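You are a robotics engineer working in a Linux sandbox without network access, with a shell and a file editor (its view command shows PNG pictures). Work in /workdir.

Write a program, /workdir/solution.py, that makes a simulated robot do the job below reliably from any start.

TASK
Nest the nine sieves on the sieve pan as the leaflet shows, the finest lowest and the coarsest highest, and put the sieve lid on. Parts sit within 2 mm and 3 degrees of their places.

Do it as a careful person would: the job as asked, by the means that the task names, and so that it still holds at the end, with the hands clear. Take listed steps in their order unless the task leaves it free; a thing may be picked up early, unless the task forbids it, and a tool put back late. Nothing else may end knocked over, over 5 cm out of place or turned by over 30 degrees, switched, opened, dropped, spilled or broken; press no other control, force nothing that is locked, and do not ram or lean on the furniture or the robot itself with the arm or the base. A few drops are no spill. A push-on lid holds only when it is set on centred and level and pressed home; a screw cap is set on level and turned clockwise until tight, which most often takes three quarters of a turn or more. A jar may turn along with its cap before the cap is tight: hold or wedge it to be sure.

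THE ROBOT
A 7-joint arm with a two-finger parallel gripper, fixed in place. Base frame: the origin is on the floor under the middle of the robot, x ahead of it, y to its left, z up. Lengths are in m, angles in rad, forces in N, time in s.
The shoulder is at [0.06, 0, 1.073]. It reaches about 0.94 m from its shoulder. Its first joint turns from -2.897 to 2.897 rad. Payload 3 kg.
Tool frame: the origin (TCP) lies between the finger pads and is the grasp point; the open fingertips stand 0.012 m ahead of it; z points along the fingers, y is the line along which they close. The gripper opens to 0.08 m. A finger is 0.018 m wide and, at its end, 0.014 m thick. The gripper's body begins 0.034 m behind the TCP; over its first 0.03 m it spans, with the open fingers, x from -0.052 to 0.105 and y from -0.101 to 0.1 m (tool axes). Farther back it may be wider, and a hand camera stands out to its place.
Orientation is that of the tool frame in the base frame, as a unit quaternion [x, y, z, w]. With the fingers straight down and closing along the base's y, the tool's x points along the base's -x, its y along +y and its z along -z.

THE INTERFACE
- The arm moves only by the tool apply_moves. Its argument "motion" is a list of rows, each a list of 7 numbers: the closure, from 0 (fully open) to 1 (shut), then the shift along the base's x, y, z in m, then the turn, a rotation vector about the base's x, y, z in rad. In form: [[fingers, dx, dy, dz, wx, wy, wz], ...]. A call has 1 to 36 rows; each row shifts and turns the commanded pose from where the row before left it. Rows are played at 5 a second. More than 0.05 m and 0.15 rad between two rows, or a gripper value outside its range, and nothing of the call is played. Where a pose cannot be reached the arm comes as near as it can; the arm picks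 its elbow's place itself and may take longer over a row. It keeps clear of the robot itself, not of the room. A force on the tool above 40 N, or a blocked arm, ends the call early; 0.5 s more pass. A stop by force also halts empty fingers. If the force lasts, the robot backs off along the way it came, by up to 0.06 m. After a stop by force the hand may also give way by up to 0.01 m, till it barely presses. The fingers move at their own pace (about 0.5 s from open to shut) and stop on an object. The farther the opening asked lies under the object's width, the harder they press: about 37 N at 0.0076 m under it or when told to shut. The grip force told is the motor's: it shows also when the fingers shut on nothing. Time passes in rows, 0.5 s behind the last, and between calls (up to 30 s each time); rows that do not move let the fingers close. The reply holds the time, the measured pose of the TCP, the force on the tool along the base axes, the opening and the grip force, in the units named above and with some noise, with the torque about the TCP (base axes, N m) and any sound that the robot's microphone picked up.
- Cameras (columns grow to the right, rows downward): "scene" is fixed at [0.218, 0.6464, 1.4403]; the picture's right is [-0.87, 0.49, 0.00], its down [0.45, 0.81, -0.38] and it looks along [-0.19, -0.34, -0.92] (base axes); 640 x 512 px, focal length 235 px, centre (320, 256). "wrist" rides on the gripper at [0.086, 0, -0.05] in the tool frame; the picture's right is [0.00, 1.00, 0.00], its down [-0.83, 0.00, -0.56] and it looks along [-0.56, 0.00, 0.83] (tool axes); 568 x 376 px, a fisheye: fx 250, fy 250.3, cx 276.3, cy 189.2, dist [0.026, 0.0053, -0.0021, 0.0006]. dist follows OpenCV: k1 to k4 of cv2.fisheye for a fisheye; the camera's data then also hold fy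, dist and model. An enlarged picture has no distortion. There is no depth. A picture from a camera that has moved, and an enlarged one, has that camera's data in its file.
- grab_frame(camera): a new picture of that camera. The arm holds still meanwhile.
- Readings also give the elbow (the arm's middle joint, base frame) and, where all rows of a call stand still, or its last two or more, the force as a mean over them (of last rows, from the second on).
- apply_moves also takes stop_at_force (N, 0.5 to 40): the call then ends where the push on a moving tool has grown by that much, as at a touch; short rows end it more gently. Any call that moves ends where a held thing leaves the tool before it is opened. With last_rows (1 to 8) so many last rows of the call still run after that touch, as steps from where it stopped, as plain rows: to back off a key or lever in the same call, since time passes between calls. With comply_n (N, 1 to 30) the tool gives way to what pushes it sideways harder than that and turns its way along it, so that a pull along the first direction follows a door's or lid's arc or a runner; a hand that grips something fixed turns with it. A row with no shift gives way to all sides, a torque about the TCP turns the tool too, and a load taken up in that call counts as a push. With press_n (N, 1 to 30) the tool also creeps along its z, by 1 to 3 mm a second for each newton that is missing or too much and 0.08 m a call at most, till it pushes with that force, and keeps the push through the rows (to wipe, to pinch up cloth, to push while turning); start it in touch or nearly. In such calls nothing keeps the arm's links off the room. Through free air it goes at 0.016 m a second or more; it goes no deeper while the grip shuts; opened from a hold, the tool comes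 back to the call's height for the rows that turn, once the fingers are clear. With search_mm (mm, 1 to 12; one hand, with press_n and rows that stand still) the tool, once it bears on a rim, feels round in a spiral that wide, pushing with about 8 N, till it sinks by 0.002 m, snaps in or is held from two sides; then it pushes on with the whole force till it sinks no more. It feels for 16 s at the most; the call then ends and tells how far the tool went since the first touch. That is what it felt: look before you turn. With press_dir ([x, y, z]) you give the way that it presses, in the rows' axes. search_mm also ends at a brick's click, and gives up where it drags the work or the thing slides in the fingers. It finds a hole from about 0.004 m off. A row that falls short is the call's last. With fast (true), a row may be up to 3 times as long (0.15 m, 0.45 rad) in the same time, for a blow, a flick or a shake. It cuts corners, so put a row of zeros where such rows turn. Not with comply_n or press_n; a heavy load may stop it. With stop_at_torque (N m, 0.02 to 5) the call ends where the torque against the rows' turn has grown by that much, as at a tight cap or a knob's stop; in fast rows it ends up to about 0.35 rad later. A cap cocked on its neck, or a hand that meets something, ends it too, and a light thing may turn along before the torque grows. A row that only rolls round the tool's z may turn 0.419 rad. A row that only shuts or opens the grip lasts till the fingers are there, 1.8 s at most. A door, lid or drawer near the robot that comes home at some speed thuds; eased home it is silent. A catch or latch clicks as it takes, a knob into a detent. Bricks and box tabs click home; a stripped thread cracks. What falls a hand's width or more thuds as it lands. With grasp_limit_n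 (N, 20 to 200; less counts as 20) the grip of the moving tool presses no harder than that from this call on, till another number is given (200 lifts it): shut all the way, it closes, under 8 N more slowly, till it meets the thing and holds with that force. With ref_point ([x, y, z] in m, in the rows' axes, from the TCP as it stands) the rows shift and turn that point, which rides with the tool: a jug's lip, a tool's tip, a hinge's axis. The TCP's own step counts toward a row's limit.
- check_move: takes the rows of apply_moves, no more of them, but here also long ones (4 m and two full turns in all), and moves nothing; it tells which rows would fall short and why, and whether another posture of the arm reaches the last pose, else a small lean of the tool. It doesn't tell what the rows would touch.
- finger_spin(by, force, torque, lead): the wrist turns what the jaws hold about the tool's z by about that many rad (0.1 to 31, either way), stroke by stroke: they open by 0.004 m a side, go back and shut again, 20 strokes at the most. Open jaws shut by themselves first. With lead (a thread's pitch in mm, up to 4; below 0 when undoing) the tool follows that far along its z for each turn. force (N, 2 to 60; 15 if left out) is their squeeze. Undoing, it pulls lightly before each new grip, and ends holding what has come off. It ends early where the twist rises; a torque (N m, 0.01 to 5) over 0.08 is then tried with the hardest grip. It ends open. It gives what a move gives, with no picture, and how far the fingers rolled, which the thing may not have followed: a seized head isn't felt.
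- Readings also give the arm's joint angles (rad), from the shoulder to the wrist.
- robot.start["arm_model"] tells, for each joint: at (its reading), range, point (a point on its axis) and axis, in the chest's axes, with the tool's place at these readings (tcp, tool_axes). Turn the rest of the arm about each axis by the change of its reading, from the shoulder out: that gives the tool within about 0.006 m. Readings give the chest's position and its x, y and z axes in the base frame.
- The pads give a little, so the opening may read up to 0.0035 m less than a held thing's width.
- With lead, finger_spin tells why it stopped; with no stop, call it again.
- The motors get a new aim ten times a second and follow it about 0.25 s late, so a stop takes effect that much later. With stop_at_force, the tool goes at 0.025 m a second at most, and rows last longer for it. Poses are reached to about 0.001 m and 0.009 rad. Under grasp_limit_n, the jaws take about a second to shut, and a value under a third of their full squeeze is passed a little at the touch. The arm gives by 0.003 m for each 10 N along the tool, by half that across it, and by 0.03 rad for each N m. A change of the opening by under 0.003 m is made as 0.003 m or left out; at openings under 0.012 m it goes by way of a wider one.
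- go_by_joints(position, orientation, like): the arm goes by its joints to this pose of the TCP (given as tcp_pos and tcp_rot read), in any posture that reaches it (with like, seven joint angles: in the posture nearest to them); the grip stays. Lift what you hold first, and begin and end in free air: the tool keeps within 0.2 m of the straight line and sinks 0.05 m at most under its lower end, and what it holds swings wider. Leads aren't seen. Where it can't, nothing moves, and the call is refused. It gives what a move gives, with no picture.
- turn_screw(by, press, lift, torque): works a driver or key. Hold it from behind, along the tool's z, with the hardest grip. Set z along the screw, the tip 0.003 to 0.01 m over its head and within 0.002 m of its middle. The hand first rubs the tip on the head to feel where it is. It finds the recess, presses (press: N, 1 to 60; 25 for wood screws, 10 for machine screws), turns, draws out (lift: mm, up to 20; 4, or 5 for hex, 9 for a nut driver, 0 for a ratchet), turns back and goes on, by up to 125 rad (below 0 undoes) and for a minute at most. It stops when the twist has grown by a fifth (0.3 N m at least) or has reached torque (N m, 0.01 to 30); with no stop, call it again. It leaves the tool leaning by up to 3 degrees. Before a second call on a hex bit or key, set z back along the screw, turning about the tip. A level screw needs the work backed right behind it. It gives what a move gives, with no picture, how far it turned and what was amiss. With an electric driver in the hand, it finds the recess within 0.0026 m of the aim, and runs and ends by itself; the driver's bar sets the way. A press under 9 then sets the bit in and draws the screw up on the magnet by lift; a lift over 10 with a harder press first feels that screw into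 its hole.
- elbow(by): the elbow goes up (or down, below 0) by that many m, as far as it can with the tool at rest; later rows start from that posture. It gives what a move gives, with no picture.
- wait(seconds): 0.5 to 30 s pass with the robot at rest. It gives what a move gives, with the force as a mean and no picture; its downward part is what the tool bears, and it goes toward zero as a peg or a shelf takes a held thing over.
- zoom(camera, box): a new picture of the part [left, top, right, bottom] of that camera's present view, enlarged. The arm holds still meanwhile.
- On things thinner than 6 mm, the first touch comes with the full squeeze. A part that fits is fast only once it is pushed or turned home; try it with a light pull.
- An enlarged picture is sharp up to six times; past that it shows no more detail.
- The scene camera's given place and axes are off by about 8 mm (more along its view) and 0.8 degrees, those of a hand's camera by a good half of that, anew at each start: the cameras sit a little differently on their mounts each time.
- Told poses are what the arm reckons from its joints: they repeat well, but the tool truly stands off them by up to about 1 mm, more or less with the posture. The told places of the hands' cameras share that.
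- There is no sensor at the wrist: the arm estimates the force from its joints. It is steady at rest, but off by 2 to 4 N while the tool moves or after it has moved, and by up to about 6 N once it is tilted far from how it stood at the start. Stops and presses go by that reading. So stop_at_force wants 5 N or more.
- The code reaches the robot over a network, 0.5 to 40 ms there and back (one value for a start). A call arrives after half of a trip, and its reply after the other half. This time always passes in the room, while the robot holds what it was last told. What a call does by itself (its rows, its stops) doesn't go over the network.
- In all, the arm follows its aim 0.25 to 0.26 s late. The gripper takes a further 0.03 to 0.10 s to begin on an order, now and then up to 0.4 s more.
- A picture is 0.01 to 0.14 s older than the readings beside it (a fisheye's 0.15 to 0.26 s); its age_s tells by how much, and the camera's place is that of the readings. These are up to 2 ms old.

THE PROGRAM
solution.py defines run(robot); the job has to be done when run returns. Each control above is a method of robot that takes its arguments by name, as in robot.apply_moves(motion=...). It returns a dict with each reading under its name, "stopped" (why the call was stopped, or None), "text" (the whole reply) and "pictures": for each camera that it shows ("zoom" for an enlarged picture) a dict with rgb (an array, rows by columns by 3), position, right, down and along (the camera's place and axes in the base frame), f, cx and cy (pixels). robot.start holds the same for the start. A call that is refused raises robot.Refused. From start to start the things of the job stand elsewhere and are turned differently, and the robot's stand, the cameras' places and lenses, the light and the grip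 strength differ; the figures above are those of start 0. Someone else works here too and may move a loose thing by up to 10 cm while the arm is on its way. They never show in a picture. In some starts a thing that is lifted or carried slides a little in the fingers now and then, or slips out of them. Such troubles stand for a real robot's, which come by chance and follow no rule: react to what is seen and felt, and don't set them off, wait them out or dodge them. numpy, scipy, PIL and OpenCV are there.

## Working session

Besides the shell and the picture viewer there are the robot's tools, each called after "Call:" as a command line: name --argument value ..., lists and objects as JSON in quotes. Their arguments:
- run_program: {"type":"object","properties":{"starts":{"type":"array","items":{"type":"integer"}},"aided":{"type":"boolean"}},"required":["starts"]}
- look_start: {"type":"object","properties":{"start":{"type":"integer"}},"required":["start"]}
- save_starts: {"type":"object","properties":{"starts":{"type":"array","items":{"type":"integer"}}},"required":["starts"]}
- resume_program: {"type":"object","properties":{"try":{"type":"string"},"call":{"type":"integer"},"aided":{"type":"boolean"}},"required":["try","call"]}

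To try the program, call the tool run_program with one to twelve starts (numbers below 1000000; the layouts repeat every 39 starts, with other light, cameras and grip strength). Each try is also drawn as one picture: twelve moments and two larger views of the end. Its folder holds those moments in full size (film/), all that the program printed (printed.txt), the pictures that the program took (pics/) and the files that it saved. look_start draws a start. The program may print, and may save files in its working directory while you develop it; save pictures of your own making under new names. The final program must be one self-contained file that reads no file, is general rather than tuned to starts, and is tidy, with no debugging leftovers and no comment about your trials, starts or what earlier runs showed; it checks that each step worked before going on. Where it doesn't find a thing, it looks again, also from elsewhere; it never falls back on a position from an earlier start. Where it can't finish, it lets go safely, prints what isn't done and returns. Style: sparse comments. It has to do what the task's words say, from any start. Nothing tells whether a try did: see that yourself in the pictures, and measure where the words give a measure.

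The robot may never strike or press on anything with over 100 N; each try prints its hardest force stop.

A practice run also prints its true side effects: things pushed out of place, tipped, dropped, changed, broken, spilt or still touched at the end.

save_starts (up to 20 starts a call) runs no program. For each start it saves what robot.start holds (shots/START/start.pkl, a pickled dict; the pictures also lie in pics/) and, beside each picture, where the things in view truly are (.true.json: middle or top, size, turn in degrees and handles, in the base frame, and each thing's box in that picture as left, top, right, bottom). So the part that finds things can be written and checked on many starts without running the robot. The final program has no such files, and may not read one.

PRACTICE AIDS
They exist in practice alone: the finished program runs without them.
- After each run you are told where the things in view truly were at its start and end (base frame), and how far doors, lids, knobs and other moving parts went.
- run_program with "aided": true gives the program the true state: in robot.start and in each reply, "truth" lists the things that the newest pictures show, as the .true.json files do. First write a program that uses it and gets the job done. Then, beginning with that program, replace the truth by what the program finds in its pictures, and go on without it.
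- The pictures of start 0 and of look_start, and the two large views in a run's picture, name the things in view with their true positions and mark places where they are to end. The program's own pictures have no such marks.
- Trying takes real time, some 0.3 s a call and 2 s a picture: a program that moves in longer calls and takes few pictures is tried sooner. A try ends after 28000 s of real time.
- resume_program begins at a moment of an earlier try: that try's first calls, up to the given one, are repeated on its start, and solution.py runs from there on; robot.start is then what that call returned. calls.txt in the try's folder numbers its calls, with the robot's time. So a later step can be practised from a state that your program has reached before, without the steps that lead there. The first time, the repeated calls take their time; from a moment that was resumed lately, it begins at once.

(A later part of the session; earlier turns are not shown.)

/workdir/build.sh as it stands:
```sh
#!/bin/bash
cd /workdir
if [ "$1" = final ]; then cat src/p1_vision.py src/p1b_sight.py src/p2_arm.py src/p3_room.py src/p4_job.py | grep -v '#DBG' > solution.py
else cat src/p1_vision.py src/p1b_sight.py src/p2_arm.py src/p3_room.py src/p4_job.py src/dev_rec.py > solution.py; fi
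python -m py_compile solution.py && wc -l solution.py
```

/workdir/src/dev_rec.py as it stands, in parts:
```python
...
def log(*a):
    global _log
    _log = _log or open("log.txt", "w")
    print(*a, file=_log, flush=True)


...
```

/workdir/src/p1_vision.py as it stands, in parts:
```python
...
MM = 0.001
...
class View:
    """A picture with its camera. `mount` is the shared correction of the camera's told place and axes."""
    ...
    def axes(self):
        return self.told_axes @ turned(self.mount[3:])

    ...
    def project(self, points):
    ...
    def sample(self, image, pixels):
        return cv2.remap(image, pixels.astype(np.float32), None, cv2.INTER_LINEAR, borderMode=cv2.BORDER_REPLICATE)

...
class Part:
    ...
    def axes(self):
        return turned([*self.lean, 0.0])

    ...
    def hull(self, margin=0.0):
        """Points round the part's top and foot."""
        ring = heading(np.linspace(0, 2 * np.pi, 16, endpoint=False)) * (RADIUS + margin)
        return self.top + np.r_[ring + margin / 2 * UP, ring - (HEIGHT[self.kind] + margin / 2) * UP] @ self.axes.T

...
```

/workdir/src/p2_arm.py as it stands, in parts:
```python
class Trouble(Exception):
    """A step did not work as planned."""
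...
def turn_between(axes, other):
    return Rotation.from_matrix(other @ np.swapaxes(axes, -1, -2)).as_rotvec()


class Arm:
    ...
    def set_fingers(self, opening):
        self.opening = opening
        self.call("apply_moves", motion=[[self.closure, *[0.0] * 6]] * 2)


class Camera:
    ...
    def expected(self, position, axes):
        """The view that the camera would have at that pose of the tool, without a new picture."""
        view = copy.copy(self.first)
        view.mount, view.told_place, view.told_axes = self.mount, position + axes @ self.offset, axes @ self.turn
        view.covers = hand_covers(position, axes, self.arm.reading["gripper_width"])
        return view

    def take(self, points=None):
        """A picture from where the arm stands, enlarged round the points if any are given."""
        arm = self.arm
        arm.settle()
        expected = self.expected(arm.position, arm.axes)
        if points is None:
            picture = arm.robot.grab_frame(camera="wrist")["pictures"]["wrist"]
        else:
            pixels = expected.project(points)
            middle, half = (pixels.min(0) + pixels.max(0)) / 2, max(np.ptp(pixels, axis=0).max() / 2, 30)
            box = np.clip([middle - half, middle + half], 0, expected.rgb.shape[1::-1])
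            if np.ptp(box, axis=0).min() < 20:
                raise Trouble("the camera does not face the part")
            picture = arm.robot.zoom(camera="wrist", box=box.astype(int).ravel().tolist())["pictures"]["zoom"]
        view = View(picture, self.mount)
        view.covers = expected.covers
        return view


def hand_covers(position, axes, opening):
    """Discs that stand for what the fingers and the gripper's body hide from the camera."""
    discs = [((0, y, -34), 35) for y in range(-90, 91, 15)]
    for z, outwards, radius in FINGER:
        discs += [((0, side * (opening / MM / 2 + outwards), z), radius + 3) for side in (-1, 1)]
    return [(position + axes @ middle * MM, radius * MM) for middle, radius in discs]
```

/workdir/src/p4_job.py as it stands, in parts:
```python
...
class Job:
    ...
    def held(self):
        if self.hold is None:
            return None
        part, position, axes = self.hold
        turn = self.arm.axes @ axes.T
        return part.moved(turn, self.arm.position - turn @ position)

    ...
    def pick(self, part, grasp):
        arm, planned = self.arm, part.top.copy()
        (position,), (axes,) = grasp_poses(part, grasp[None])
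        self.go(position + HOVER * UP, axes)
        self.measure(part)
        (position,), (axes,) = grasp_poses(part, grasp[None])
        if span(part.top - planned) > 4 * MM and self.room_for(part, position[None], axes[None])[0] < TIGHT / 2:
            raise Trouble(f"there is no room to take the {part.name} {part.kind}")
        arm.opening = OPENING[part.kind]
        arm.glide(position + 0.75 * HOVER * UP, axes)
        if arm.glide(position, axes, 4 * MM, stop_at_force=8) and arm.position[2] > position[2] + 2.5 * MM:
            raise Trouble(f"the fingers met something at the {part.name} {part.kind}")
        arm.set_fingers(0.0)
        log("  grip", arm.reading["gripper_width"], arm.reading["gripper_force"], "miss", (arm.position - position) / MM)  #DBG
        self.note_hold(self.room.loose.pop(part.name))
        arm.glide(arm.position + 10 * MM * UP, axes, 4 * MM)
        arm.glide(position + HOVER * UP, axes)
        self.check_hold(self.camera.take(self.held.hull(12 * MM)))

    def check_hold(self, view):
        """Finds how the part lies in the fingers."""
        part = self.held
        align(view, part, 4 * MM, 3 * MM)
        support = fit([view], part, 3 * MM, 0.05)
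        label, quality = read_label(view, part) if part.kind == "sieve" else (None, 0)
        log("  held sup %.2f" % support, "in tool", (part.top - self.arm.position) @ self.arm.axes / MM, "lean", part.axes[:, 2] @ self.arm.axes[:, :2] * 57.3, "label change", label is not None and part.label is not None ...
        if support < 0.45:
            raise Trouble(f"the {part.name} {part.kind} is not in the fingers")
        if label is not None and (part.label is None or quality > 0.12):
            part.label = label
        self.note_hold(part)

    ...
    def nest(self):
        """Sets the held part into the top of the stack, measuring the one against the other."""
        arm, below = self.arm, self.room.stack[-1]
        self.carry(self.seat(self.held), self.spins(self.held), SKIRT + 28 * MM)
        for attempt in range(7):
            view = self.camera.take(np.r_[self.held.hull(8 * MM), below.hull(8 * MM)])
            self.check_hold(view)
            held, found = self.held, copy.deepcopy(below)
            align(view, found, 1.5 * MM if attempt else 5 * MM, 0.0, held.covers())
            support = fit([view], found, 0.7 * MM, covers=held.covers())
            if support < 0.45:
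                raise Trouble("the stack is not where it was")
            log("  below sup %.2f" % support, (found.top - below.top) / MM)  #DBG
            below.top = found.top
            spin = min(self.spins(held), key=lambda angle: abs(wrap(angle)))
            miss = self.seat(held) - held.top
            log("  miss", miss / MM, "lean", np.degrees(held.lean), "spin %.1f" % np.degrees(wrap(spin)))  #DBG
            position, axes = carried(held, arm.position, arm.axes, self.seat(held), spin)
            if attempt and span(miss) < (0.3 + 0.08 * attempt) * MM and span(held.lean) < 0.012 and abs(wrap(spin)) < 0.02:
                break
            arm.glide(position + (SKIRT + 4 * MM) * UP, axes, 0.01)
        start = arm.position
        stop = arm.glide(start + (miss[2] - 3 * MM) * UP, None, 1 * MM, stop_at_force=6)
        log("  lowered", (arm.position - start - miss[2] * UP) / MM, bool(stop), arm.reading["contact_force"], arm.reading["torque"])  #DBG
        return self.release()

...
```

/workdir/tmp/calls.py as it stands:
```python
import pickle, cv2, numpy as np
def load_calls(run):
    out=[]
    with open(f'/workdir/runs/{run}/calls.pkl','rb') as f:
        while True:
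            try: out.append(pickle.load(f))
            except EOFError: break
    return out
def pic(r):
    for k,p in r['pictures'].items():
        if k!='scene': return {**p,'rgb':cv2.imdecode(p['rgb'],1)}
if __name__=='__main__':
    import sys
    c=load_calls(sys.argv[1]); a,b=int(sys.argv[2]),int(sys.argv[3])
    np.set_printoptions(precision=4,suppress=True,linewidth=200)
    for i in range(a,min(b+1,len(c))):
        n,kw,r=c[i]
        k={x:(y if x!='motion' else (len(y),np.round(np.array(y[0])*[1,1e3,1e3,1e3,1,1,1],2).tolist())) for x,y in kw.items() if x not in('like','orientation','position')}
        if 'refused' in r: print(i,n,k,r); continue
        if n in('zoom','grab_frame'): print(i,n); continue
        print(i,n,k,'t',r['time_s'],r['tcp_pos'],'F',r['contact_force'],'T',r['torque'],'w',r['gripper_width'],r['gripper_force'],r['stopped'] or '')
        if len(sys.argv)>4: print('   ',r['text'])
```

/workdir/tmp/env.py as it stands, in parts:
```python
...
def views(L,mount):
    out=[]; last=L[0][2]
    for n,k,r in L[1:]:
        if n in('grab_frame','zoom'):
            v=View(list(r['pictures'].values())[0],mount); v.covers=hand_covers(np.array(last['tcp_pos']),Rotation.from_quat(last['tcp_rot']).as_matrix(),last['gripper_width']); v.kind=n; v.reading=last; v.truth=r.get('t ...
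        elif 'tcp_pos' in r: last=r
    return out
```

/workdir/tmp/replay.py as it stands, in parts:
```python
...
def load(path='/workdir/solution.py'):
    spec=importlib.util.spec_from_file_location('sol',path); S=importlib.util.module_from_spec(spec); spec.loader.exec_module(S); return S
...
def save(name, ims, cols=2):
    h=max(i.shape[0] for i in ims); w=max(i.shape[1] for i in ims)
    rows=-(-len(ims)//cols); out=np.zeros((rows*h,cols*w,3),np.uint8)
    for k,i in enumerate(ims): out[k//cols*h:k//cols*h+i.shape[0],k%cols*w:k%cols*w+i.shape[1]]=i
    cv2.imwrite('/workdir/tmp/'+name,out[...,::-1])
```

View /workdir/tmp/a.png

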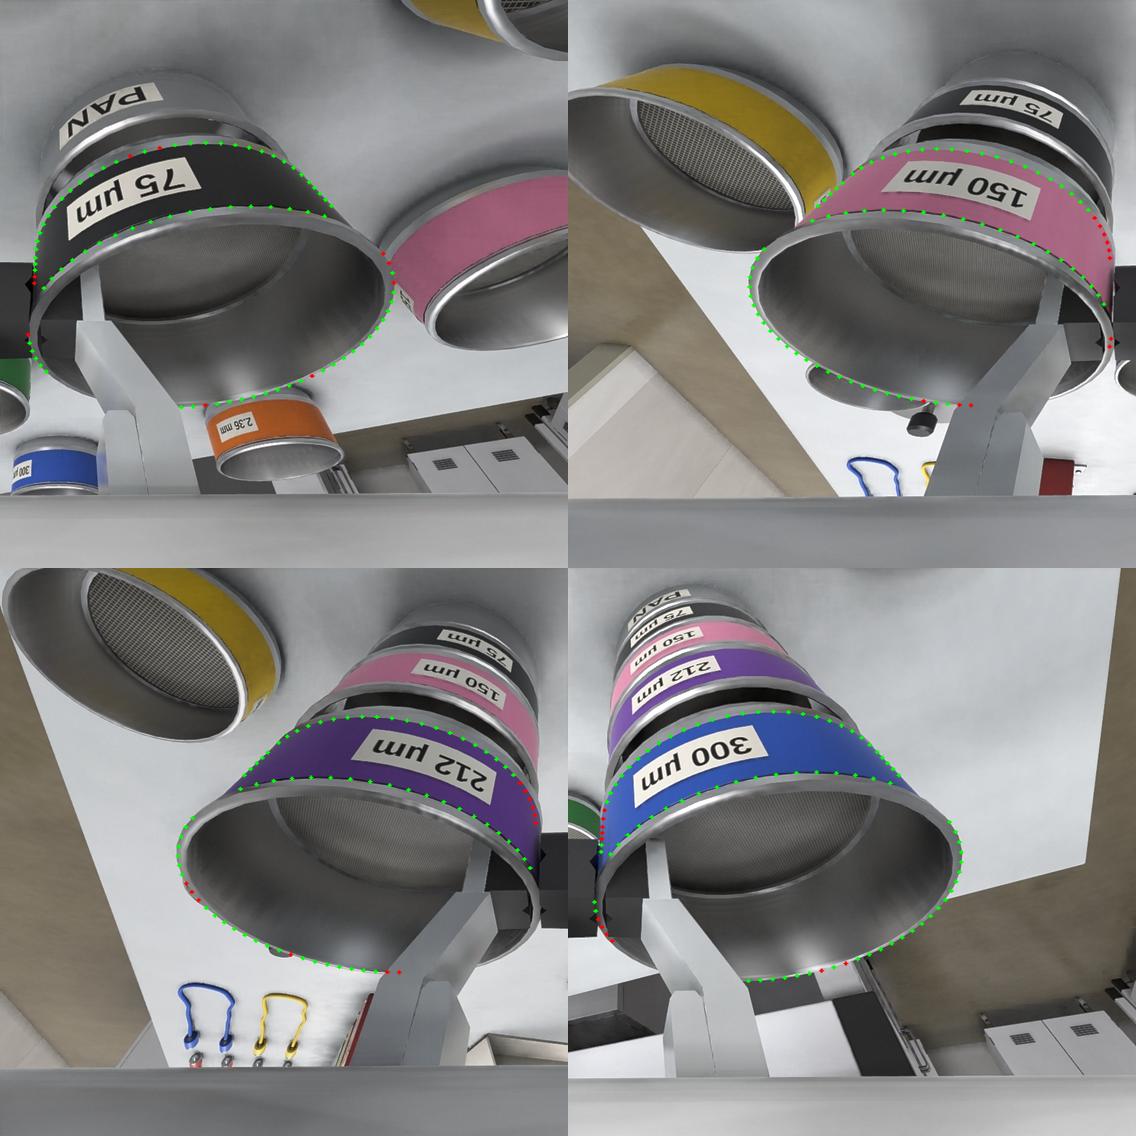

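```bash
cd /workdir && cat > solution.py <<'E'
import pickle
def run(robot):
    out=[]
    robot.wait(seconds=0.5)
    out.append(robot.grab_frame(camera="wrist")["pictures"]["wrist"])
    for box in ([43,119,282,358],[20,60,330,370],[0,0,376,376],[100,130,290,320],[150,100,400,350],[200,120,300,220],[60,140,290,300]):
        out.append(robot.zoom(camera="wrist",box=box)["pictures"]["zoom"])
    pickle.dump(out,open("views.pkl","wb"))
E
```

```text
(no output)
```

Call:
resume_program --try "012_start8" --call 167 --aided true

```text
start 8: the program ran to its end; ended at 139 s after 9 calls; force stops 0; side effects: nest pink is still touched; picture: runs/014_start8/film.png
truly, at the start (base frame, m): sieve pan middle [0.343, 0.385, 0.755], turned 44.0 degrees; black sieve middle [0.588, 0.22, 0.756], turned 127.0 degrees; pink sieve middle [0.186, 0.385, 0.756], turned -33.0 degrees; purple sieve middle [0.529, 0.368, 0.756], turned -116.0 degrees; blue sieve middle [0.299, 0.709, 0.756], turned -112.0 degrees; teal sieve middle [0.434, 0.297, 0.756], turned 63.0 degrees; green sieve middle [0.396, 0.544, 0.756], turned -96.0 degrees; yellow sieve middle [0.282, 0.273, 0.756], turned -74.0 degrees; orange sieve middle [0.176, 0.58, 0.756], turned -114.0 degrees; red sieve middle [0.263, 0.486, 0.756], turned -48.0 degrees; sieve lid middle [0.519, 0.133, 0.754], turned -31.0 degrees
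truly, at the end (base frame, m): sieve pan middle [0.343, 0.385, 0.755], turned 44.0 degrees; black sieve middle [0.344, 0.385, 0.779], turned -136.0 degrees; pink sieve middle [0.344, 0.386, 0.818], turned -135.0 degrees; purple sieve middle [0.529, 0.368, 0.756], turned -116.0 degrees; blue sieve middle [0.299, 0.709, 0.756], turned -112.0 degrees; green sieve middle [0.396, 0.544, 0.756], turned -96.0 degrees; yellow sieve middle [0.282, 0.273, 0.756], turned -74.0 degrees; orange sieve middle [0.176, 0.58, 0.756], turned -114.0 degrees; red sieve middle [0.436, 0.185, 0.756], turned -43.0 degrees; sieve lid middle [0.519, 0.133, 0.754], turned -31.0 degrees; sieve leaflet middle [0.68, 0.537, 0.873], turned -48.0 degrees
```

```bash
cd /workdir && ./build.sh && cd tmp && cat > t4.py <<'E'
from replay import *
import pickle
S=load(); MM=S.MM
P=pickle.load(open('../runs/014_start8/views.pkl','rb'))
F=S.View(P[0]); print(P[0]['dist'],P[0]['f'],P[0]['fy'],P[0]['cx'],P[0]['cy'])
ims=[]
for p in P[1:]:
    v=S.View(p); H,W=v.rgb.shape[:2]
    print({k:p[k] for k in p if k not in('rgb',)}, (H,W))
    ys,xs=np.mgrid[:H,:W]
    rays=np.stack([(xs-v.middle[0])/v.focus[0],(ys-v.middle[1])/v.focus[1],np.ones((H,W))],-1)
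    pts=v.place+rays@v.axes.T*0.1
    px=F.project(pts); im=F.sample(F.rgb,px)
    a,b=[cv2.GaussianBlur(x.mean(2),(0,0),1.5) for x in (im,v.rgb)]
    a,b=[(x-cv2.GaussianBlur(x,(0,0),8)) for x in (a,b)]
    row=[]
    for y in range(64,H-63,110):
        r=[]
        for x in range(64,W-63,110):
            t=a[y-40:y+40,x-40:x+40]; s=b[y-60:y+60,x-60:x+60]
            if t.std()<3: r.append('      .     '); continue
            m=cv2.matchTemplate(s,t,cv2.TM_CCOEFF_NORMED); j,i=np.unravel_index(m.argmax(),m.shape)
            if m.max()<.8 or not(0<i<40 and 0<j<40): r.append('      ?     '); continue
            fx=.5*(m[j,i-1]-m[j,i+1])/(m[j,i-1]-2*m[j,i]+m[j,i+1]); fy=.5*(m[j-1,i]-m[j+1,i])/(m[j-1,i]-2*m[j,i]+m[j+1,i])
            r.append('%5.1f,%5.1f '%(i-20+fx,j-20+fy))
        print('   ',*r)
    ims+= [np.clip(im,0,255).astype('u1'),v.rgb.astype('u1')]
save('a.png',ims[:4])
E
python t4.py
```

```text
1248 solution.py
[ 0.03  0.01 -0.    0.  ] 250.0 250.3 276.3 189.2
{'position': array([0.29, 0.46, 0.88]), 'right': array([0.49, 0.87, 0.01]), 'down': array([ 0.72, -0.41,  0.56]), 'along': array([ 0.49, -0.27, -0.83]), 'f': 342.5, 'cx': 558.7, 'cy': 150.7, 'age_s': 0.232} (568, 568)
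     -1.8, -0.5   -0.5,  0.2        .        0.4,  0.4    1.5,  1.2 
          .       -1.6, -1.3   -0.1,  0.2    0.4,  0.3    0.3, -1.2 
     -1.1, -0.8   -0.2,  0.3        ?            ?        0.6,  1.1 
     -1.1,  0.9    2.1,  2.8    0.9,  0.8    0.1,  0.6    0.5, -0.2 
     -0.1, -0.3   -1.6, -0.6        ?            ?            ?     
{'position': array([0.29, 0.46, 0.88]), 'right': array([0.49, 0.87, 0.01]), 'down': array([ 0.72, -0.41,  0.56]), 'along': array([ 0.49, -0.27, -0.83]), 'f': 186.7, 'cx': 400.2, 'cy': 167.5, 'age_s': 0.229} (568, 568)
          ?            .            .            .        0.6, -0.4 
     -0.6, -0.2   -0.4,  0.3    0.3,  0.2   -0.1,  0.1    0.1,  0.3 
          ?       -0.2,  0.3    0.1,  0.2    0.2,  0.1   -0.1, -0.1 
          ?        0.2, -0.8        ?            ?            ?     
          ?            .            ?            ?            ?     
{'position': array([0.29, 0.46, 0.88]), 'right': array([0.49, 0.87, 0.01]), 'down': array([ 0.72, -0.41,  0.56]), 'along': array([ 0.49, -0.27, -0.83]), 'f': 132.4, 'cx': 283.8, 'cy': 283.8, 'age_s': 0.226} (568, 568)
          ?            .            .            .            ?     
          ?            .            .        0.3,  0.1        ?     
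     -0.4,  0.3    0.0,  0.2   -0.0,  0.2    0.2,  0.2   -0.1,  0.1 
          ?        0.1,  0.2    0.3, -0.1   -0.0,  0.1        ?     
          ?            ?            ?            ?            ?     
{'position': array([0.29, 0.46, 0.88]), 'right': array([0.49, 0.87, 0.01]), 'down': array([ 0.72, -0.41,  0.56]), 'along': array([ 0.49, -0.27, -0.83]), 'f': 572.5, 'cx': 533.4, 'cy': 168.1, 'age_s': 0.213} (568, 568)
          .            ?        0.4,  0.3   -0.3,  0.3        .     
     -0.4,  0.9   -0.3,  0.6    0.4,  0.4    3.1, -2.0    1.0,  1.1 
          ?       -2.4,  0.1        ?       -0.0,  0.3    0.9,  0.9 
          .            ?            .            ?        0.8,  0.6 
     19.5,  9.8        .       15.3,-15.6    0.2,  0.4    0.7, -0.0 
{'position': array([0.29, 0.46, 0.88]), 'right': array([0.49, 0.87, 0.01]), 'down': array([ 0.72, -0.41,  0.56]), 'along': array([ 0.49, -0.27, -0.83]), 'f': 449.5, 'cx': 287.4, 'cy': 191.9, 'age_s': 0.243} (568, 568)
          .       -2.7, -0.0        .            .        0.1,  4.1 
      0.2, -0.1    1.1, -1.0    1.1,  0.7        .            .     
      0.9, -0.3    0.5, -0.0    0.9,  0.6        .            .     
          ?        0.2,  1.3    1.1,  1.5   -0.1,  0.2        .     
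      0.4,  0.2    0.4,  0.4    0.4,  0.3    0.3, -0.3   -1.2, -0.2 
{'position': array([0.29, 0.46, 0.88]), 'right': array([0.49, 0.87, 0.01]), 'down': array([ 0.72, -0.41,  0.56]), 'along': array([ 0.49, -0.27, -0.83]), 'f': 1354.4, 'cx': 436.2, 'cy': 395.1, 'age_s': 0.23} (568, 568)
          .            .            .            .            .     
      3.0,  0.9    1.2, -0.1        .            .            .     
          ?       -0.0,  0.1   -5.7, -7.3        .            .     
          ?            ?        5.2,  6.9        ?            .     
      0.9,  2.1   -8.1, -4.9        ?        1.7,  3.3        .     
{'position': array([0.29, 0.46, 0.88]), 'right': array([0.49, 0.87, 0.01]), 'down': array([ 0.72, -0.41,  0.56]), 'along': array([ 0.49, -0.27, -0.83]), 'f': 438.5, 'cx': 542.2, 'cy': 202.4, 'age_s': 0.226} (568, 568)
      5.8,  2.0        .            .            .            .     
     -1.0, -0.0   -0.9,  0.1    1.4,  0.1    1.2, -0.5    0.7,  0.2 
     -0.1,  0.4        ?       -0.1, -0.1    0.3,  0.0    0.8,  0.7 
     -0.7,  1.4        .            ?        0.6, -0.4    1.0,  1.6 
     -1.0, -1.0   -0.1,  0.7   -0.0,  0.1    1.1, -0.8    0.0,  0.5 
```

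```bash
cd /workdir/tmp && cat > t5.py <<'E'
from replay import *
import pickle
S=load(); MM=S.MM
got={g[0]:g for g in pickle.load(open('held12.pkl','rb'))}
ims=[]
for a,b in((160,164),(120,123)):
    va,vb=S.View(got[a][1]),S.View(got[b][1])
    print({k:got[a][1][k] for k in('f','cx','cy')},va.rgb.shape,{k:got[b][1][k] for k in('f','cx','cy')})
    for n in(a,b):
        v=S.View(got[n][1]); print(n,(v.told_place-got[n][7])@got[n][8]/MM, S.turn_between(got[n][8],v.told_axes)@got[n][8]*57.3)
    H,W=vb.rgb.shape[:2]; ys,xs=np.mgrid[:H,:W]
    px=(np.stack([xs,ys],-1)-vb.middle)/vb.focus*va.focus+va.middle
    im=va.sample(va.rgb,px)
    ims+=[im.astype('u1'),vb.rgb.astype('u1'),np.stack([im.mean(2),vb.rgb.mean(2),vb.rgb.mean(2)],-1).astype('u1')]
save('a.png',ims,3)
E
python t5.py
```

```text
{'f': 221.1, 'cx': 473.9, 'cy': 93.8} (568, 568, 3) {'f': 328.5, 'cx': 537.6, 'cy': 167.8}
160 [ 87.82   1.28 -50.91] [-26.84 -26.84  87.15]
164 [ 87.04  -2.07 -50.92] [-26.78 -26.77  87.13]
{'f': 221.1, 'cx': 93.7, 'cy': 93.7} (568, 568, 3) {'f': 350.3, 'cx': 70.2, 'cy': 165.6}
120 [ 87.83  -0.75 -50.94] [-26.81 -26.78  87.16]
123 [ 86.78   1.86 -51.08] [-26.88 -26.8   87.06]
```

View /workdir/tmp/a.png

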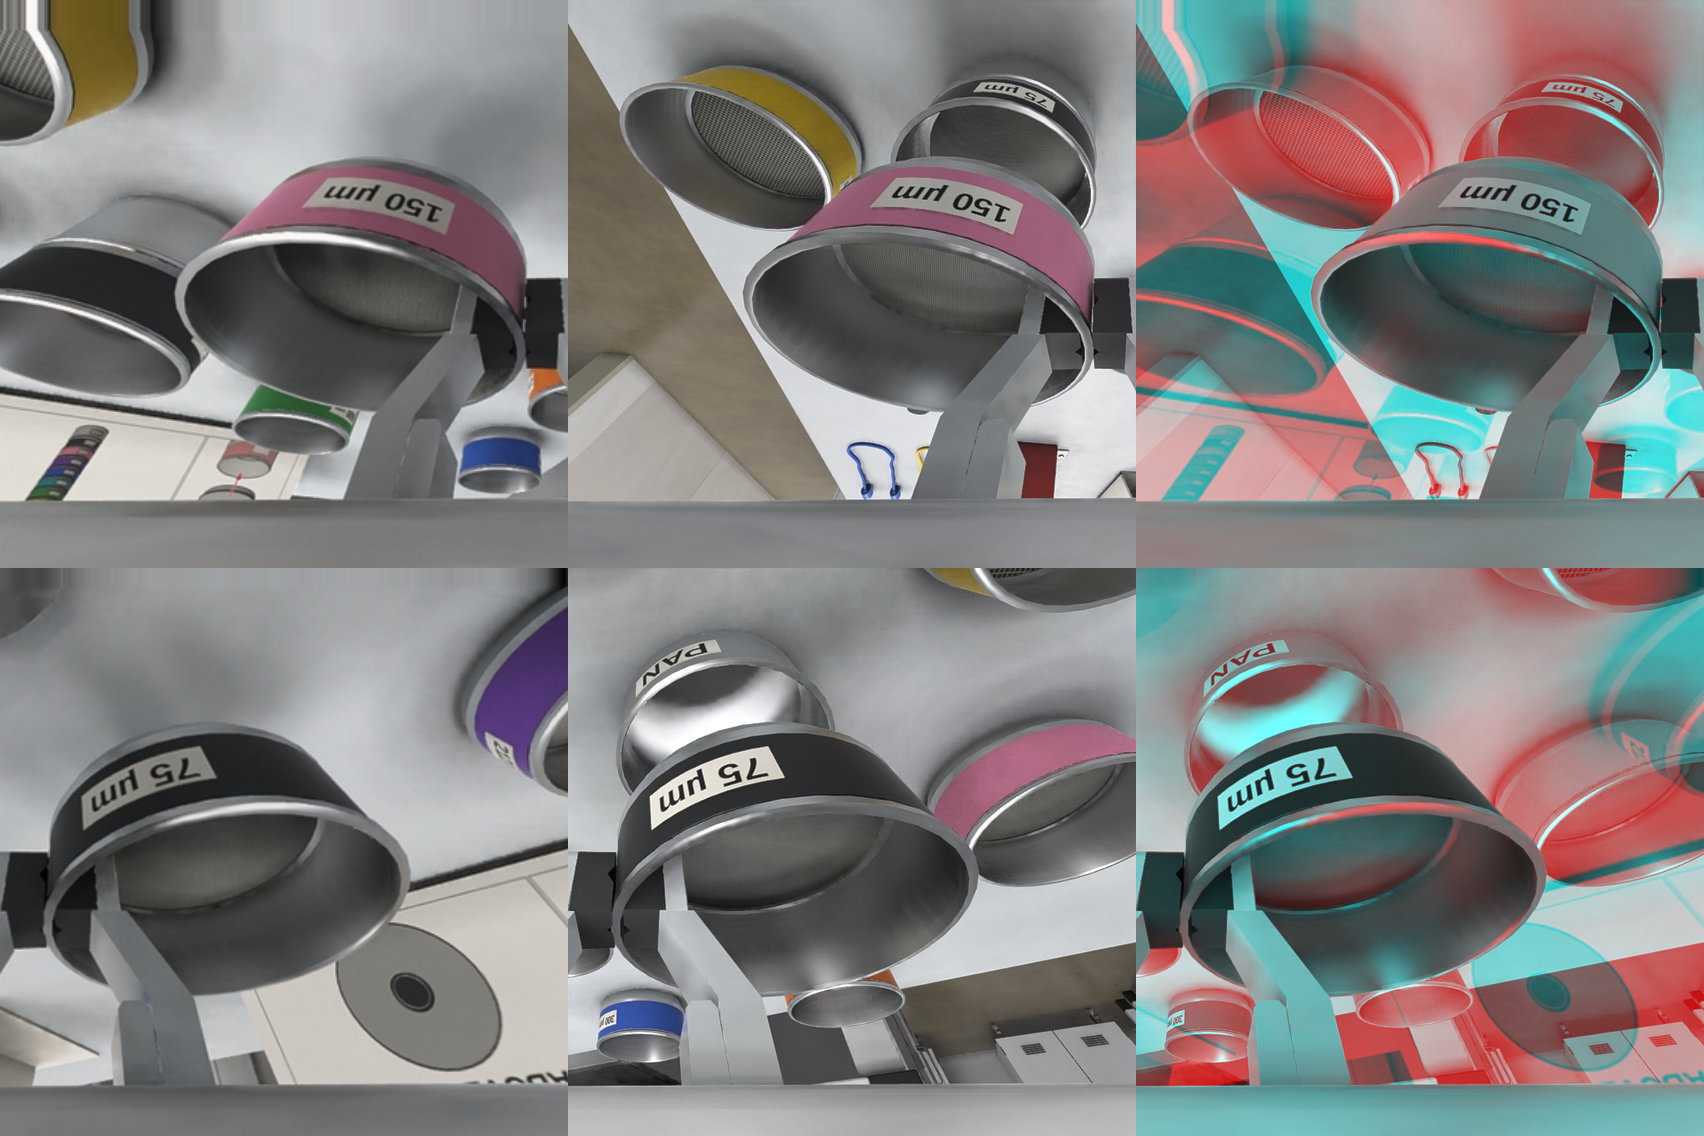

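```bash
cd /workdir/tmp && cat > t6.py <<'E'
from calls import *
from scipy.spatial.transform import Rotation as R
import sys
np.set_printoptions(precision=2,suppress=True,linewidth=170)
c=load_calls('012_start8'); rows=[]; last=None
for i,(n,kw,r) in enumerate(c):
    if 'tcp_pos' in r and n not in('zoom','grab_frame'): rd=r
    if r.get('pictures'):
        p=pic(r); A=R.from_quat(rd['tcp_rot']).as_matrix(); C=np.column_stack([p[k] for k in('right','down','along')])
        d=(np.array(p['position'])-rd['tcp_pos'])*1e3
        if last is None or np.linalg.norm(last-rd['tcp_pos'])>.02:
            print(i,'tool',d@A,'yaw %.0f'%np.degrees(np.arctan2(A[1,1],A[0,1])-np.pi/2),'rot',R.from_matrix(A.T@C).as_rotvec()*57.3, 'has tcp' if 'tcp_pos' in r else '', r.get('tcp_pos'),rd['tcp_pos'])
        last=np.array(rd['tcp_pos'])
        rows.append((A,d))
M=np.vstack([np.c_[A,np.eye(3)] for A,d in rows]); b=np.concatenate([d for A,d in rows])
x=np.linalg.lstsq(M,b,rcond=None)[0]; print('tool part',x[:3],'world part',x[3:],'rms',(M@x-b).reshape(-1,3).std(0))
E
python t6.py
```

```text
0 tool [ 87.9  -0.6 -50.8] yaw 0 rot [-26.76 -26.82  87.12] has tcp [-0.0036, 0.4207, 1.004] [-0.0036, 0.4207, 1.004]
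5 tool [ 88.11  -0.92 -50.68] yaw 11 rot [-26.8  -26.76  87.13]  None [0.1571, 0.4778, 1.2008]
8 tool [ 88.29  -1.25 -50.49] yaw 10 rot [-26.84 -26.82  87.01]  None [0.1181, 0.4191, 1.1995]
11 tool [ 88.2   -0.97 -50.82] yaw 10 rot [-26.84 -26.79  87.03]  None [0.1671, 0.4288, 1.1994]
31 tool [ 87.81   0.77 -51.25] yaw 53 rot [-26.82 -26.89  87.07]  None [0.3049, 0.4129, 1.1996]
34 tool [ 87.93   0.4  -51.46] yaw 53 rot [-26.86 -26.74  87.14]  None [0.3142, 0.3438, 1.2006]
37 tool [ 87.95   0.78 -51.36] yaw 53 rot [-26.8  -26.83  87.16]  None [0.3457, 0.3828, 1.2003]
57 tool [ 87.21   1.97 -50.79] yaw -264 rot [-26.77 -26.74  87.13]  None [0.39, 0.2199, 1.1997]
60 tool [ 87.35   1.86 -50.65] yaw -264 rot [-26.85 -26.85  86.99]  None [0.4448, 0.1758, 1.2004]
63 tool [ 87.4    2.29 -51.05] yaw -264 rot [-26.83 -26.86  87.15]  None [0.4399, 0.2261, 1.1999]
82 tool [ 88.37   0.57 -51.14] yaw 54 rot [-26.86 -26.79  87.08]  None [0.323, 0.359, 0.8423]
85 tool [ 85.83   1.71 -50.93] yaw -216 rot [-26.83 -26.88  87.06]  None [0.3661, 0.3647, 0.8417]
91 tool [ 87.8   -1.07 -51.35] yaw 0 rot [-26.72 -26.76  87.18]  None [0.2616, 0.4445, 0.8178]
102 tool [ 87.79  -1.06 -51.02] yaw -0 rot [-26.74 -26.76  87.08]  None [0.4347, 0.1456, 0.8202]
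113 tool [ 87.99  -1.21 -51.02] yaw 10 rot [-26.85 -26.72  87.05]  None [0.5939, 0.1791, 0.8185]
123 tool [ 86.78   1.86 -51.08] yaw -257 rot [-26.88 -26.8   87.06]  None [0.3774, 0.3943, 0.8263]
126 tool [ 86.92   2.29 -51.21] yaw -257 rot [-26.89 -26.81  87.17]  None [0.3799, 0.3936, 0.8022]
147 tool [ 87.24   1.83 -51.21] yaw -256 rot [-26.85 -26.79  87.03]  None [0.3797, 0.3935, 0.84]
150 tool [ 87.68   1.27 -51.2 ] yaw 72 rot [-26.83 -26.88  87.19]  None [0.1745, 0.3542, 0.8448]
153 tool [ 87.77   0.94 -50.89] yaw 70 rot [-26.88 -26.72  87.09]  None [0.1482, 0.3964, 0.8179]
164 tool [ 87.04  -2.07 -50.92] yaw -29 rot [-26.78 -26.77  87.13]  None [0.3638, 0.4174, 0.8532]
167 tool [ 86.97  -1.74 -51.07] yaw -29 rot [-26.82 -26.84  87.11]  None [0.3633, 0.4191, 0.8296]
173 tool [ 87.31  -1.59 -51.11] yaw -29 rot [-26.82 -26.75  87.14]  None [0.3627, 0.4185, 0.8675]
176 tool [ 87.89  -1.33 -51.1 ] yaw -0 rot [-26.88 -26.72  87.05]  None [0.5277, 0.405, 0.8181]
187 tool [ 87.11  -1.73 -51.32] yaw -18 rot [-26.76 -26.73  87.15]  None [0.3537, 0.4239, 0.8813]
190 tool [ 87.24  -1.67 -51.12] yaw -18 rot [-26.74 -26.71  87.17]  None [0.3539, 0.4245, 0.8586]
196 tool [ 87.29  -1.8  -51.59] yaw -18 rot [-26.75 -26.72  87.07]  None [0.3536, 0.4245, 0.9012]
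199 tool [ 85.73   1.86 -50.81] yaw -230 rot [-26.86 -26.87  87.11]  None [0.3265, 0.7304, 0.8185]
209 tool [ 86.84   1.94 -50.97] yaw -252 rot [-26.83 -26.83  87.1 ]  None [0.3803, 0.3928, 0.9063]
212 tool [ 86.96   1.71 -50.88] yaw -252 rot [-26.83 -26.81  87.09]  None [0.3818, 0.3956, 0.8821]
230 tool [ 86.98   2.25 -50.69] yaw -257 rot [-26.75 -26.84  87.08]  None [0.3817, 0.3941, 0.9211]
234 tool [ 86.65   2.13 -51.39] yaw -240 rot [-26.76 -26.75  87.15]  None [0.4665, 0.3143, 0.8187]
245 tool [ 87.23   1.72 -51.04] yaw -262 rot [-26.78 -26.84  86.98]  None [0.3836, 0.3894, 0.9317]
248 tool [ 86.87   1.71 -51.34] yaw -258 rot [-26.84 -26.79  87.1 ]  None [0.3836, 0.3918, 0.9078]
263 tool [ 86.96   1.62 -51.28] yaw -258 rot [-26.86 -26.77  87.14]  None [0.3828, 0.3914, 0.9464]
267 tool [ 88.46  -0.19 -51.08] yaw 30 rot [-26.87 -26.83  87.1 ]  None [0.3747, 0.5755, 0.818]
tool part [ 86.13   0.08 -50.12] world part [-1.72 -1.28  1.01] rms [0.2  0.14 0.16]
```

```bash
cd /workdir && python - <<'E'
import re
p='src/p2_arm.py'; s=open(p).read()
s=s.replace('''        view = View(picture, self.mount)
        view.covers = expected.covers
        return view
''','''        view = View(picture, self.mount)
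        # The camera is fixed to the hand, so its place is reckoned from the tool's.
        view.told_place, view.covers = arm.position + view.told_axes @ self.turn.T @ self.offset, expected.covers
        return view
''')
s=s.replace('''        discs += [((0, side * (opening / MM / 2 + outwards), z), radius + 3) for side in (-1, 1)]
''','''        discs += [((x, side * (opening / MM / 2 + outwards + 1), z), radius - 1) for side in (-1, 1) for x in (-3, 3)]
''')
open(p,'w').write(s)
p='src/p4_job.py'; s=open(p).read()
s=s.replace('''        arm.set_fingers(0.0)
        log("  grip"''','''        self.camera.take(part.hull(3 * MM))  #DBG
        arm.set_fingers(0.0)
        self.camera.take(part.hull(3 * MM))  #DBG
        log("  grip"''')
s=s.replace("self.held.hull(12 * MM)","self.held.hull(4 * MM)").replace("np.r_[self.held.hull(8 * MM), below.hull(8 * MM)]","np.r_[self.held.hull(4 * MM), below.hull(6 * MM)]")
s=s.replace('''            raise Trouble(f"the {part.name} {part.kind} is not in the fingers")
''','''            self.hold, self.room.loose[part.name] = None, part
            raise Trouble(f"the {part.name} {part.kind} is not in the fingers")
''')
open(p,'w').write(s)
E
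./build.sh
```

```text
1252 solution.py
```

Call:
run_program --starts '[15,20]' --aided true

```text
start 15: the program ran to its end; ended at 351 s after 366 calls; force stops 0; side effects: nest orange is still touched; picture: runs/015_start15/film.png
truly, at the start (base frame, m): sieve pan middle [0.317, 0.449, 0.755], turned 158.0 degrees; black sieve middle [0.6, 0.389, 0.756], turned -49.0 degrees; pink sieve middle [0.122, 0.517, 0.756], turned -43.0 degrees; purple sieve middle [0.492, 0.476, 0.756], turned -13.0 degrees; blue sieve middle [0.217, 0.746, 0.756], turned 94.0 degrees; teal sieve middle [0.229, 0.355, 0.756], turned -30.0 degrees; green sieve middle [0.411, 0.624, 0.756], turned -25.0 degrees; yellow sieve middle [0.424, 0.378, 0.756], turned -43.0 degrees; orange sieve middle [0.07, 0.675, 0.756], turned -94.0 degrees; red sieve middle [0.287, 0.578, 0.756], turned -44.0 degrees; sieve lid middle [0.424, 0.217, 0.754], turned -117.0 degrees
truly, at the end (base frame, m): sieve pan middle [0.317, 0.449, 0.755], turned 158.0 degrees; black sieve middle [0.317, 0.448, 0.779], turned -23.0 degrees; pink sieve middle [0.317, 0.448, 0.805], turned -21.0 degrees; purple sieve middle [0.316, 0.448, 0.831], turned -22.0 degrees; blue sieve middle [0.316, 0.447, 0.857], turned 158.0 degrees; teal sieve middle [0.316, 0.447, 0.884], turned -21.0 degrees; green sieve middle [0.316, 0.447, 0.911], turned -21.0 degrees; yellow sieve middle [0.316, 0.447, 0.941], turned -22.0 degrees; orange sieve middle [0.316, 0.449, 1.005], turned 159.0 degrees; red sieve middle [0.507, 0.318, 0.756], turned -47.0 degrees; sieve lid middle [0.424, 0.217, 0.754], turned -117.0 degrees; sieve leaflet middle [0.589, 0.708, 0.873], turned -40.0 degrees
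Not done: the stack is not where it was

start 20: the program ran to its end; ended at 52 s after 82 calls; force stops 0; side effects: none; picture: runs/015_start20/film.png
truly, at the start (base frame, m): sieve pan middle [0.431, 0.149, 0.755], turned 64.0 degrees; black sieve middle [0.485, 0.012, 0.756], turned 90.0 degrees; pink sieve middle [0.401, 0.288, 0.756], turned 60.0 degrees; purple sieve middle [0.606, 0.174, 0.756], turned -98.0 degrees; blue sieve middle [0.601, 0.442, 0.756], turned 177.0 degrees; teal sieve middle [0.356, 0.022, 0.756], turned 80.0 degrees; green sieve middle [0.635, 0.311, 0.756], turned -96.0 degrees; yellow sieve middle [0.663, -0.009, 0.756], turned -120.0 degrees; orange sieve middle [0.43, 0.411, 0.756], turned 99.0 degrees; red sieve middle [0.515, 0.294, 0.756], turned -89.0 degrees; sieve lid middle [0.394, -0.161, 0.754], turned -60.0 degrees
truly, at the end (base frame, m): sieve pan middle [0.512, 0.109, 0.755], turned 64.0 degrees; black sieve middle [0.485, 0.012, 0.756], turned 90.0 degrees; pink sieve middle [0.401, 0.288, 0.756], turned 60.0 degrees; purple sieve middle [0.606, 0.174, 0.756], turned -98.0 degrees; blue sieve middle [0.601, 0.442, 0.756], turned 177.0 degrees; teal sieve middle [0.356, 0.022, 0.756], turned 80.0 degrees; green sieve middle [0.635, 0.311, 0.756], turned -96.0 degrees; yellow sieve middle [0.663, -0.009, 0.756], turned -120.0 degrees; orange sieve middle [0.43, 0.411, 0.756], turned 99.0 degrees; red sieve middle [0.515, 0.294, 0.756], turned -89.0 degrees; sieve lid middle [0.394, -0.161, 0.754], turned -60.0 degrees; sieve leaflet middle [0.858, 0.117, 0.873], turned -90.0 degrees
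Not done: the pan pan is not where it was
```

```bash
cd /workdir; cat runs/015_start20/log.txt; grep -v "below sup\|held sup" runs/015_start15/log.txt | cut -c1-190
```

```text
survey 30 bench 744.9 mount [-1.61 -0.26  5.24 -0.07 -3.29 -2.6 ] missing [] labels 9
  measure pan sup 0.09 moved [-10.67   4.5    4.25] lean [-0.  0.] label False | true 740-770 tilt 0 err [-92.7  45.3]
survey 28 bench 739.2 mount [  0.85  -1.13  -4.96   1.73 -10.33  -8.25] missing [] labels 7
  measure pan sup 0.91 moved [ 1.32  0.28 -0.32] lean [-0.  0.] label False | true 740-770 tilt 0 err [0.5 2.5]
  measure pan sup 0.83 moved [-3.87 -0.92 -1.46] lean [-0.  0.] label False | true 740-770 tilt 0 err [-3.4  1.6]
  measure pan sup 0.82 moved [ 4.47 -1.16  1.66] lean [-0.  0.] label False | true 740-770 tilt 0 err [1.1 0.4]
  measure pan sup 0.67 moved [-2.81 -1.36 -1.36] lean [-0.  0.] label 67.1 q 0.45 | true 740-770 tilt 0 err [-1.7 -0.9] lab -0.9
  measure pan sup 0.82 moved [1.55 0.44 1.83] lean [-0.  0.] label 68.2 q 0.45 | true 740-770 tilt 0 err [-0.2 -0.5] lab 0.2
black t 78.6 call 94
  shift red gap 25 [  0.  -57.3   0. ]
  to [0.51 0.32 0.77] ease 0.88
  measure red sup 0.96 moved [1.93 0.17 0.2 ] lean [0. 0.] label -134.0 q 0.35 | true 740-773 tilt 0 err [2. 1.] lab -0.0
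  grip 0.0031 41.3 miss [-0.21  0.57  0.32]
  put down [ 0.34  0.23 -1.66] [-0.4, 0.4, 1.3]
  measure red sup 0.97 moved [-1.46 -1.64  1.2 ] lean [ 0.4 -0.2] label -137.0 q 0.34 | true 740-773 tilt 0 err [1.9 0.9] lab 0.0
  plan black options 63 gap 25 10.0 -1.0
  measure black sup 0.93 moved [2.35 0.27 0.04] lean [ 0. -0.] label -139.0 q 0.40 | true 740-773 tilt 0 err [1.5 0.9] lab -0.0
  grip 0.0026 41.2 miss [-0.13  0.11 -0.51]
  miss [  1.43   1.65 -35.61] lean [0.74 0.34] spin -0.9
  miss [ -0.5    1.1  -10.94] lean [ 0.21 -0.12] spin -0.3
  miss [  0.43  -0.2  -10.13] lean [-0.48  0.23] spin -0.2
  miss [ -0.07  -0.53 -11.93] lean [ 0.09 -0.21] spin 0.5
  lowered [-0.1   0.4   0.83] True [-1.8, 0.5, -0.5] [-0.16, -0.2, -0.05]
  NESTED sup 0.92 0.00 vs before [-0.56 -1.04 27.99] vs now [-0.56 -1.04 27.99] lean [-0.74 -0.72] label -1.5 | true 763-798 tilt 1 err [1.4 1.2] lab 0.7
pink t 141.2 call 152
  measure pink sup 1.00 moved [-0.58  1.35  0.14] lean [-0.  0.] label -132.4 q 0.23 | true 740-773 tilt 0 err [-0.5  1.3] lab 0.6
  plan pink options 63 gap 25 80.0 1.0
  measure pink sup 0.99 moved [ 0.35  0.42 -0.11] lean [-0. -0.] label -132.9 q 0.39 | true 740-773 tilt 0 err [-0.2  1.7] lab 0.1
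  grip 0.0025 41.3 miss [-0.1   0.01 -0.71]
  miss [ -2.     0.98 -34.16] lean [ 0.02 -0.3 ] spin 0.6
  miss [ -0.37  -0.27 -11.46] lean [ 0.12 -0.16] spin -0.4
  miss [  0.49   0.43 -10.68] lean [0.02 0.46] spin -0.1
  miss [ -0.3    0.23 -10.72] lean [0.11 0.  ] spin -0.1
  lowered [-0.2   0.6  -1.88] False [-1.6, 3.7, 3.0] [-0.4, -0.12, 0.03]
  NESTED sup 0.99 0.90 vs before [-0.52 -0.39 25.25] vs now [-0.01  0.06 26.11] lean [-0.88  0.8 ] label 1.0 | true 789-824 tilt 1 err [0.2 2.2] lab 0.1
purple t 174.0 call 188
  plan purple options 55 gap 25 59.99999999999999 -1.0
  measure purple sup 0.98 moved [0.83 1.04 0.34] lean [0. 0.] label -102.9 q 0.40 | true 740-773 tilt 0 err [1.2 1.3] lab 0.1
  grip 0.0029 40.9 miss [-0.1   0.33  0.68]
  miss [  0.9   -0.06 -33.41] lean [ 0.15 -0.  ] spin -0.6
  miss [  0.4   -0.69 -11.33] lean [-0.02  0.04] spin 0.4
  miss [ -0.57   0.54 -11.28] lean [-0.07 -0.01] spin 0.1
  miss [ -0.39  -0.36 -11.16] lean [-0.07 -0.09] spin 0.3
  lowered [-0.6  -0.4   4.36] True [-2.6, 0.9, 2.7] [-0.26, -0.2, -0.02]
  NESTED sup 0.96 1.00 vs before [-0.3   1.05 23.74] vs now [-0.12  0.51 24.9 ] lean [ 0.2  -0.03] label -0.3 | true 815-848 tilt 0 err [1.1 1.5] lab -0.1
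blue t 205.5 call 222
  plan blue options 34 gap 24 350.0 -1.0
  measure blue sup 0.97 moved [1.51 0.17 0.09] lean [ 0. -0.] label -175.8 q 0.40 | true 740-773 tilt 0 err [ 1.3 -0.2] lab 0.2
  grip 0.0027 41.1 miss [-0.04  0.06  0.74]
  miss [  0.24   0.09 -34.92] lean [-0.08 -0.2 ] spin 0.2
  miss [  0.17  -0.18 -11.51] lean [-0.07 -0.16] spin 0.2
  lowered [ 0.1   0.6  -0.49] True [0.3, -0.9, 0.0] [0.09, 0.06, -0.02]
  NESTED sup 0.98 1.00 vs before [-0.03 -1.39 26.19] vs now [ 0.1  -0.13 25.2 ] lean [ 0.12 -0.  ] label -1.0 | true 841-874 tilt 0 err [0.4 1.4] lab 0.2
teal t 234.8 call 248
  measure teal sup 1.00 moved [ 0.76  1.21 -0.18] lean [ 0. -0.] label -119.9 q 0.44 | true 740-773 tilt 0 err [0.1 1.6] lab 0.1
  plan teal options 37 gap 25 80.0 1.0
  measure teal sup 0.99 moved [-0.48  0.2   0.25] lean [ 0. -0.] label -120.1 q 0.39 | true 740-773 tilt 0 err [-0.4  1.8] lab -0.1
  grip 0.0032 40.7 miss [0.06 0.   0.35]
  miss [ -0.91  -0.28 -34.85] lean [0.13 0.14] spin -0.3
  miss [  0.54  -0.17 -10.95] lean [-0.15 -0.28] spin 0.3
  miss [ -0.6    0.38 -10.61] lean [-0.3   0.29] spin -0.3
  miss [  0.62   0.06 -11.37] lean [ 0.34 -0.07] spin 0.3
  miss [ -0.33  -0.23 -10.94] lean [-0.06  0.09] spin -0.1
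  lowered [ 0.    0.1  -0.06] True [-1.0, 1.2, 2.6] [-0.2, -0.1, 0.09]
  NESTED sup 0.99 1.00 vs before [-0.41 -0.34 26.84] vs now [ 0.1   0.22 25.89] lean [-0.86  0.59] label 0.8 | true 867-902 tilt 1 err [0.2 2.3] lab 0.0
green t 270.8 call 288
  plan green options 32 gap 21 90.0 1.0
  measure green sup 0.95 moved [-0.11  1.66  0.1 ] lean [ 0. -0.] label -115.0 q 0.40 | true 740-773 tilt 0 err [-0.6  2.1] lab 0.0
  grip 0.0032 41.0 miss [-0.66  0.14  0.72]
  miss [  0.07  -0.39 -33.73] lean [0.05 0.18] spin -0.3
  miss [ -0.16  -0.26 -11.51] lean [0.04 0.1 ] spin -0.2
  lowered [ 0.2   0.4  -0.59] True [-0.4, -0.7, -0.1] [0.13, -0.11, 0.08]
  NESTED sup 0.99 1.00 vs before [-0.14 -0.17 26.32] vs now [ 0.38  0.86 25.64] lean [-1.85  1.41] label 0.8 | true 893-930 tilt 3 err [-0.3  2.2] lab -0.1
yellow t 300.0 call 316
  plan yellow options 13 gap 25 10.0 -1.0
  measure yellow sup 0.99 moved [2.31 0.02 0.05] lean [0. 0.] label -132.9 q 0.38 | true 740-773 tilt 0 err [1.1 1.2] lab 0.1
  grip 0.003 41.1 miss [0.02 0.04 0.58]
  miss [  0.08  -0.86 -33.23] lean [-0.23  0.16] spin 0.4
  miss [  1.36  -0.48 -11.3 ] lean [0.08 0.09] spin -0.1
  miss [  0.16   0.19 -10.57] lean [0.12 0.12] spin -0.3
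  lowered [-0.1   0.3   4.17] True [-0.8, -0.6, 1.6] [0.07, 0.05, 0.08]
  NESTED sup 0.73 0.69 vs before [ 1.31  2.34 29.07] vs now [ 1.73  2.48 28.63] lean [-7.62  3.6 ] label -0.5 | true 917-965 tilt 10 err [2.4 3. ] lab -0.3
orange t 330.9 call 347
  plan orange options 22 gap 16 150.0 1.0
  measure orange sup 0.95 moved [-1.39  0.02 -0.09] lean [0. 0.] label -3.8 q 0.18 | true 740-773 tilt 0 err [-2.   1.2] lab 0.2
  grip 0.0026 41.4 miss [ 0.23 -0.34 -0.19]
TROUBLE the stack is not where it was call 366
```

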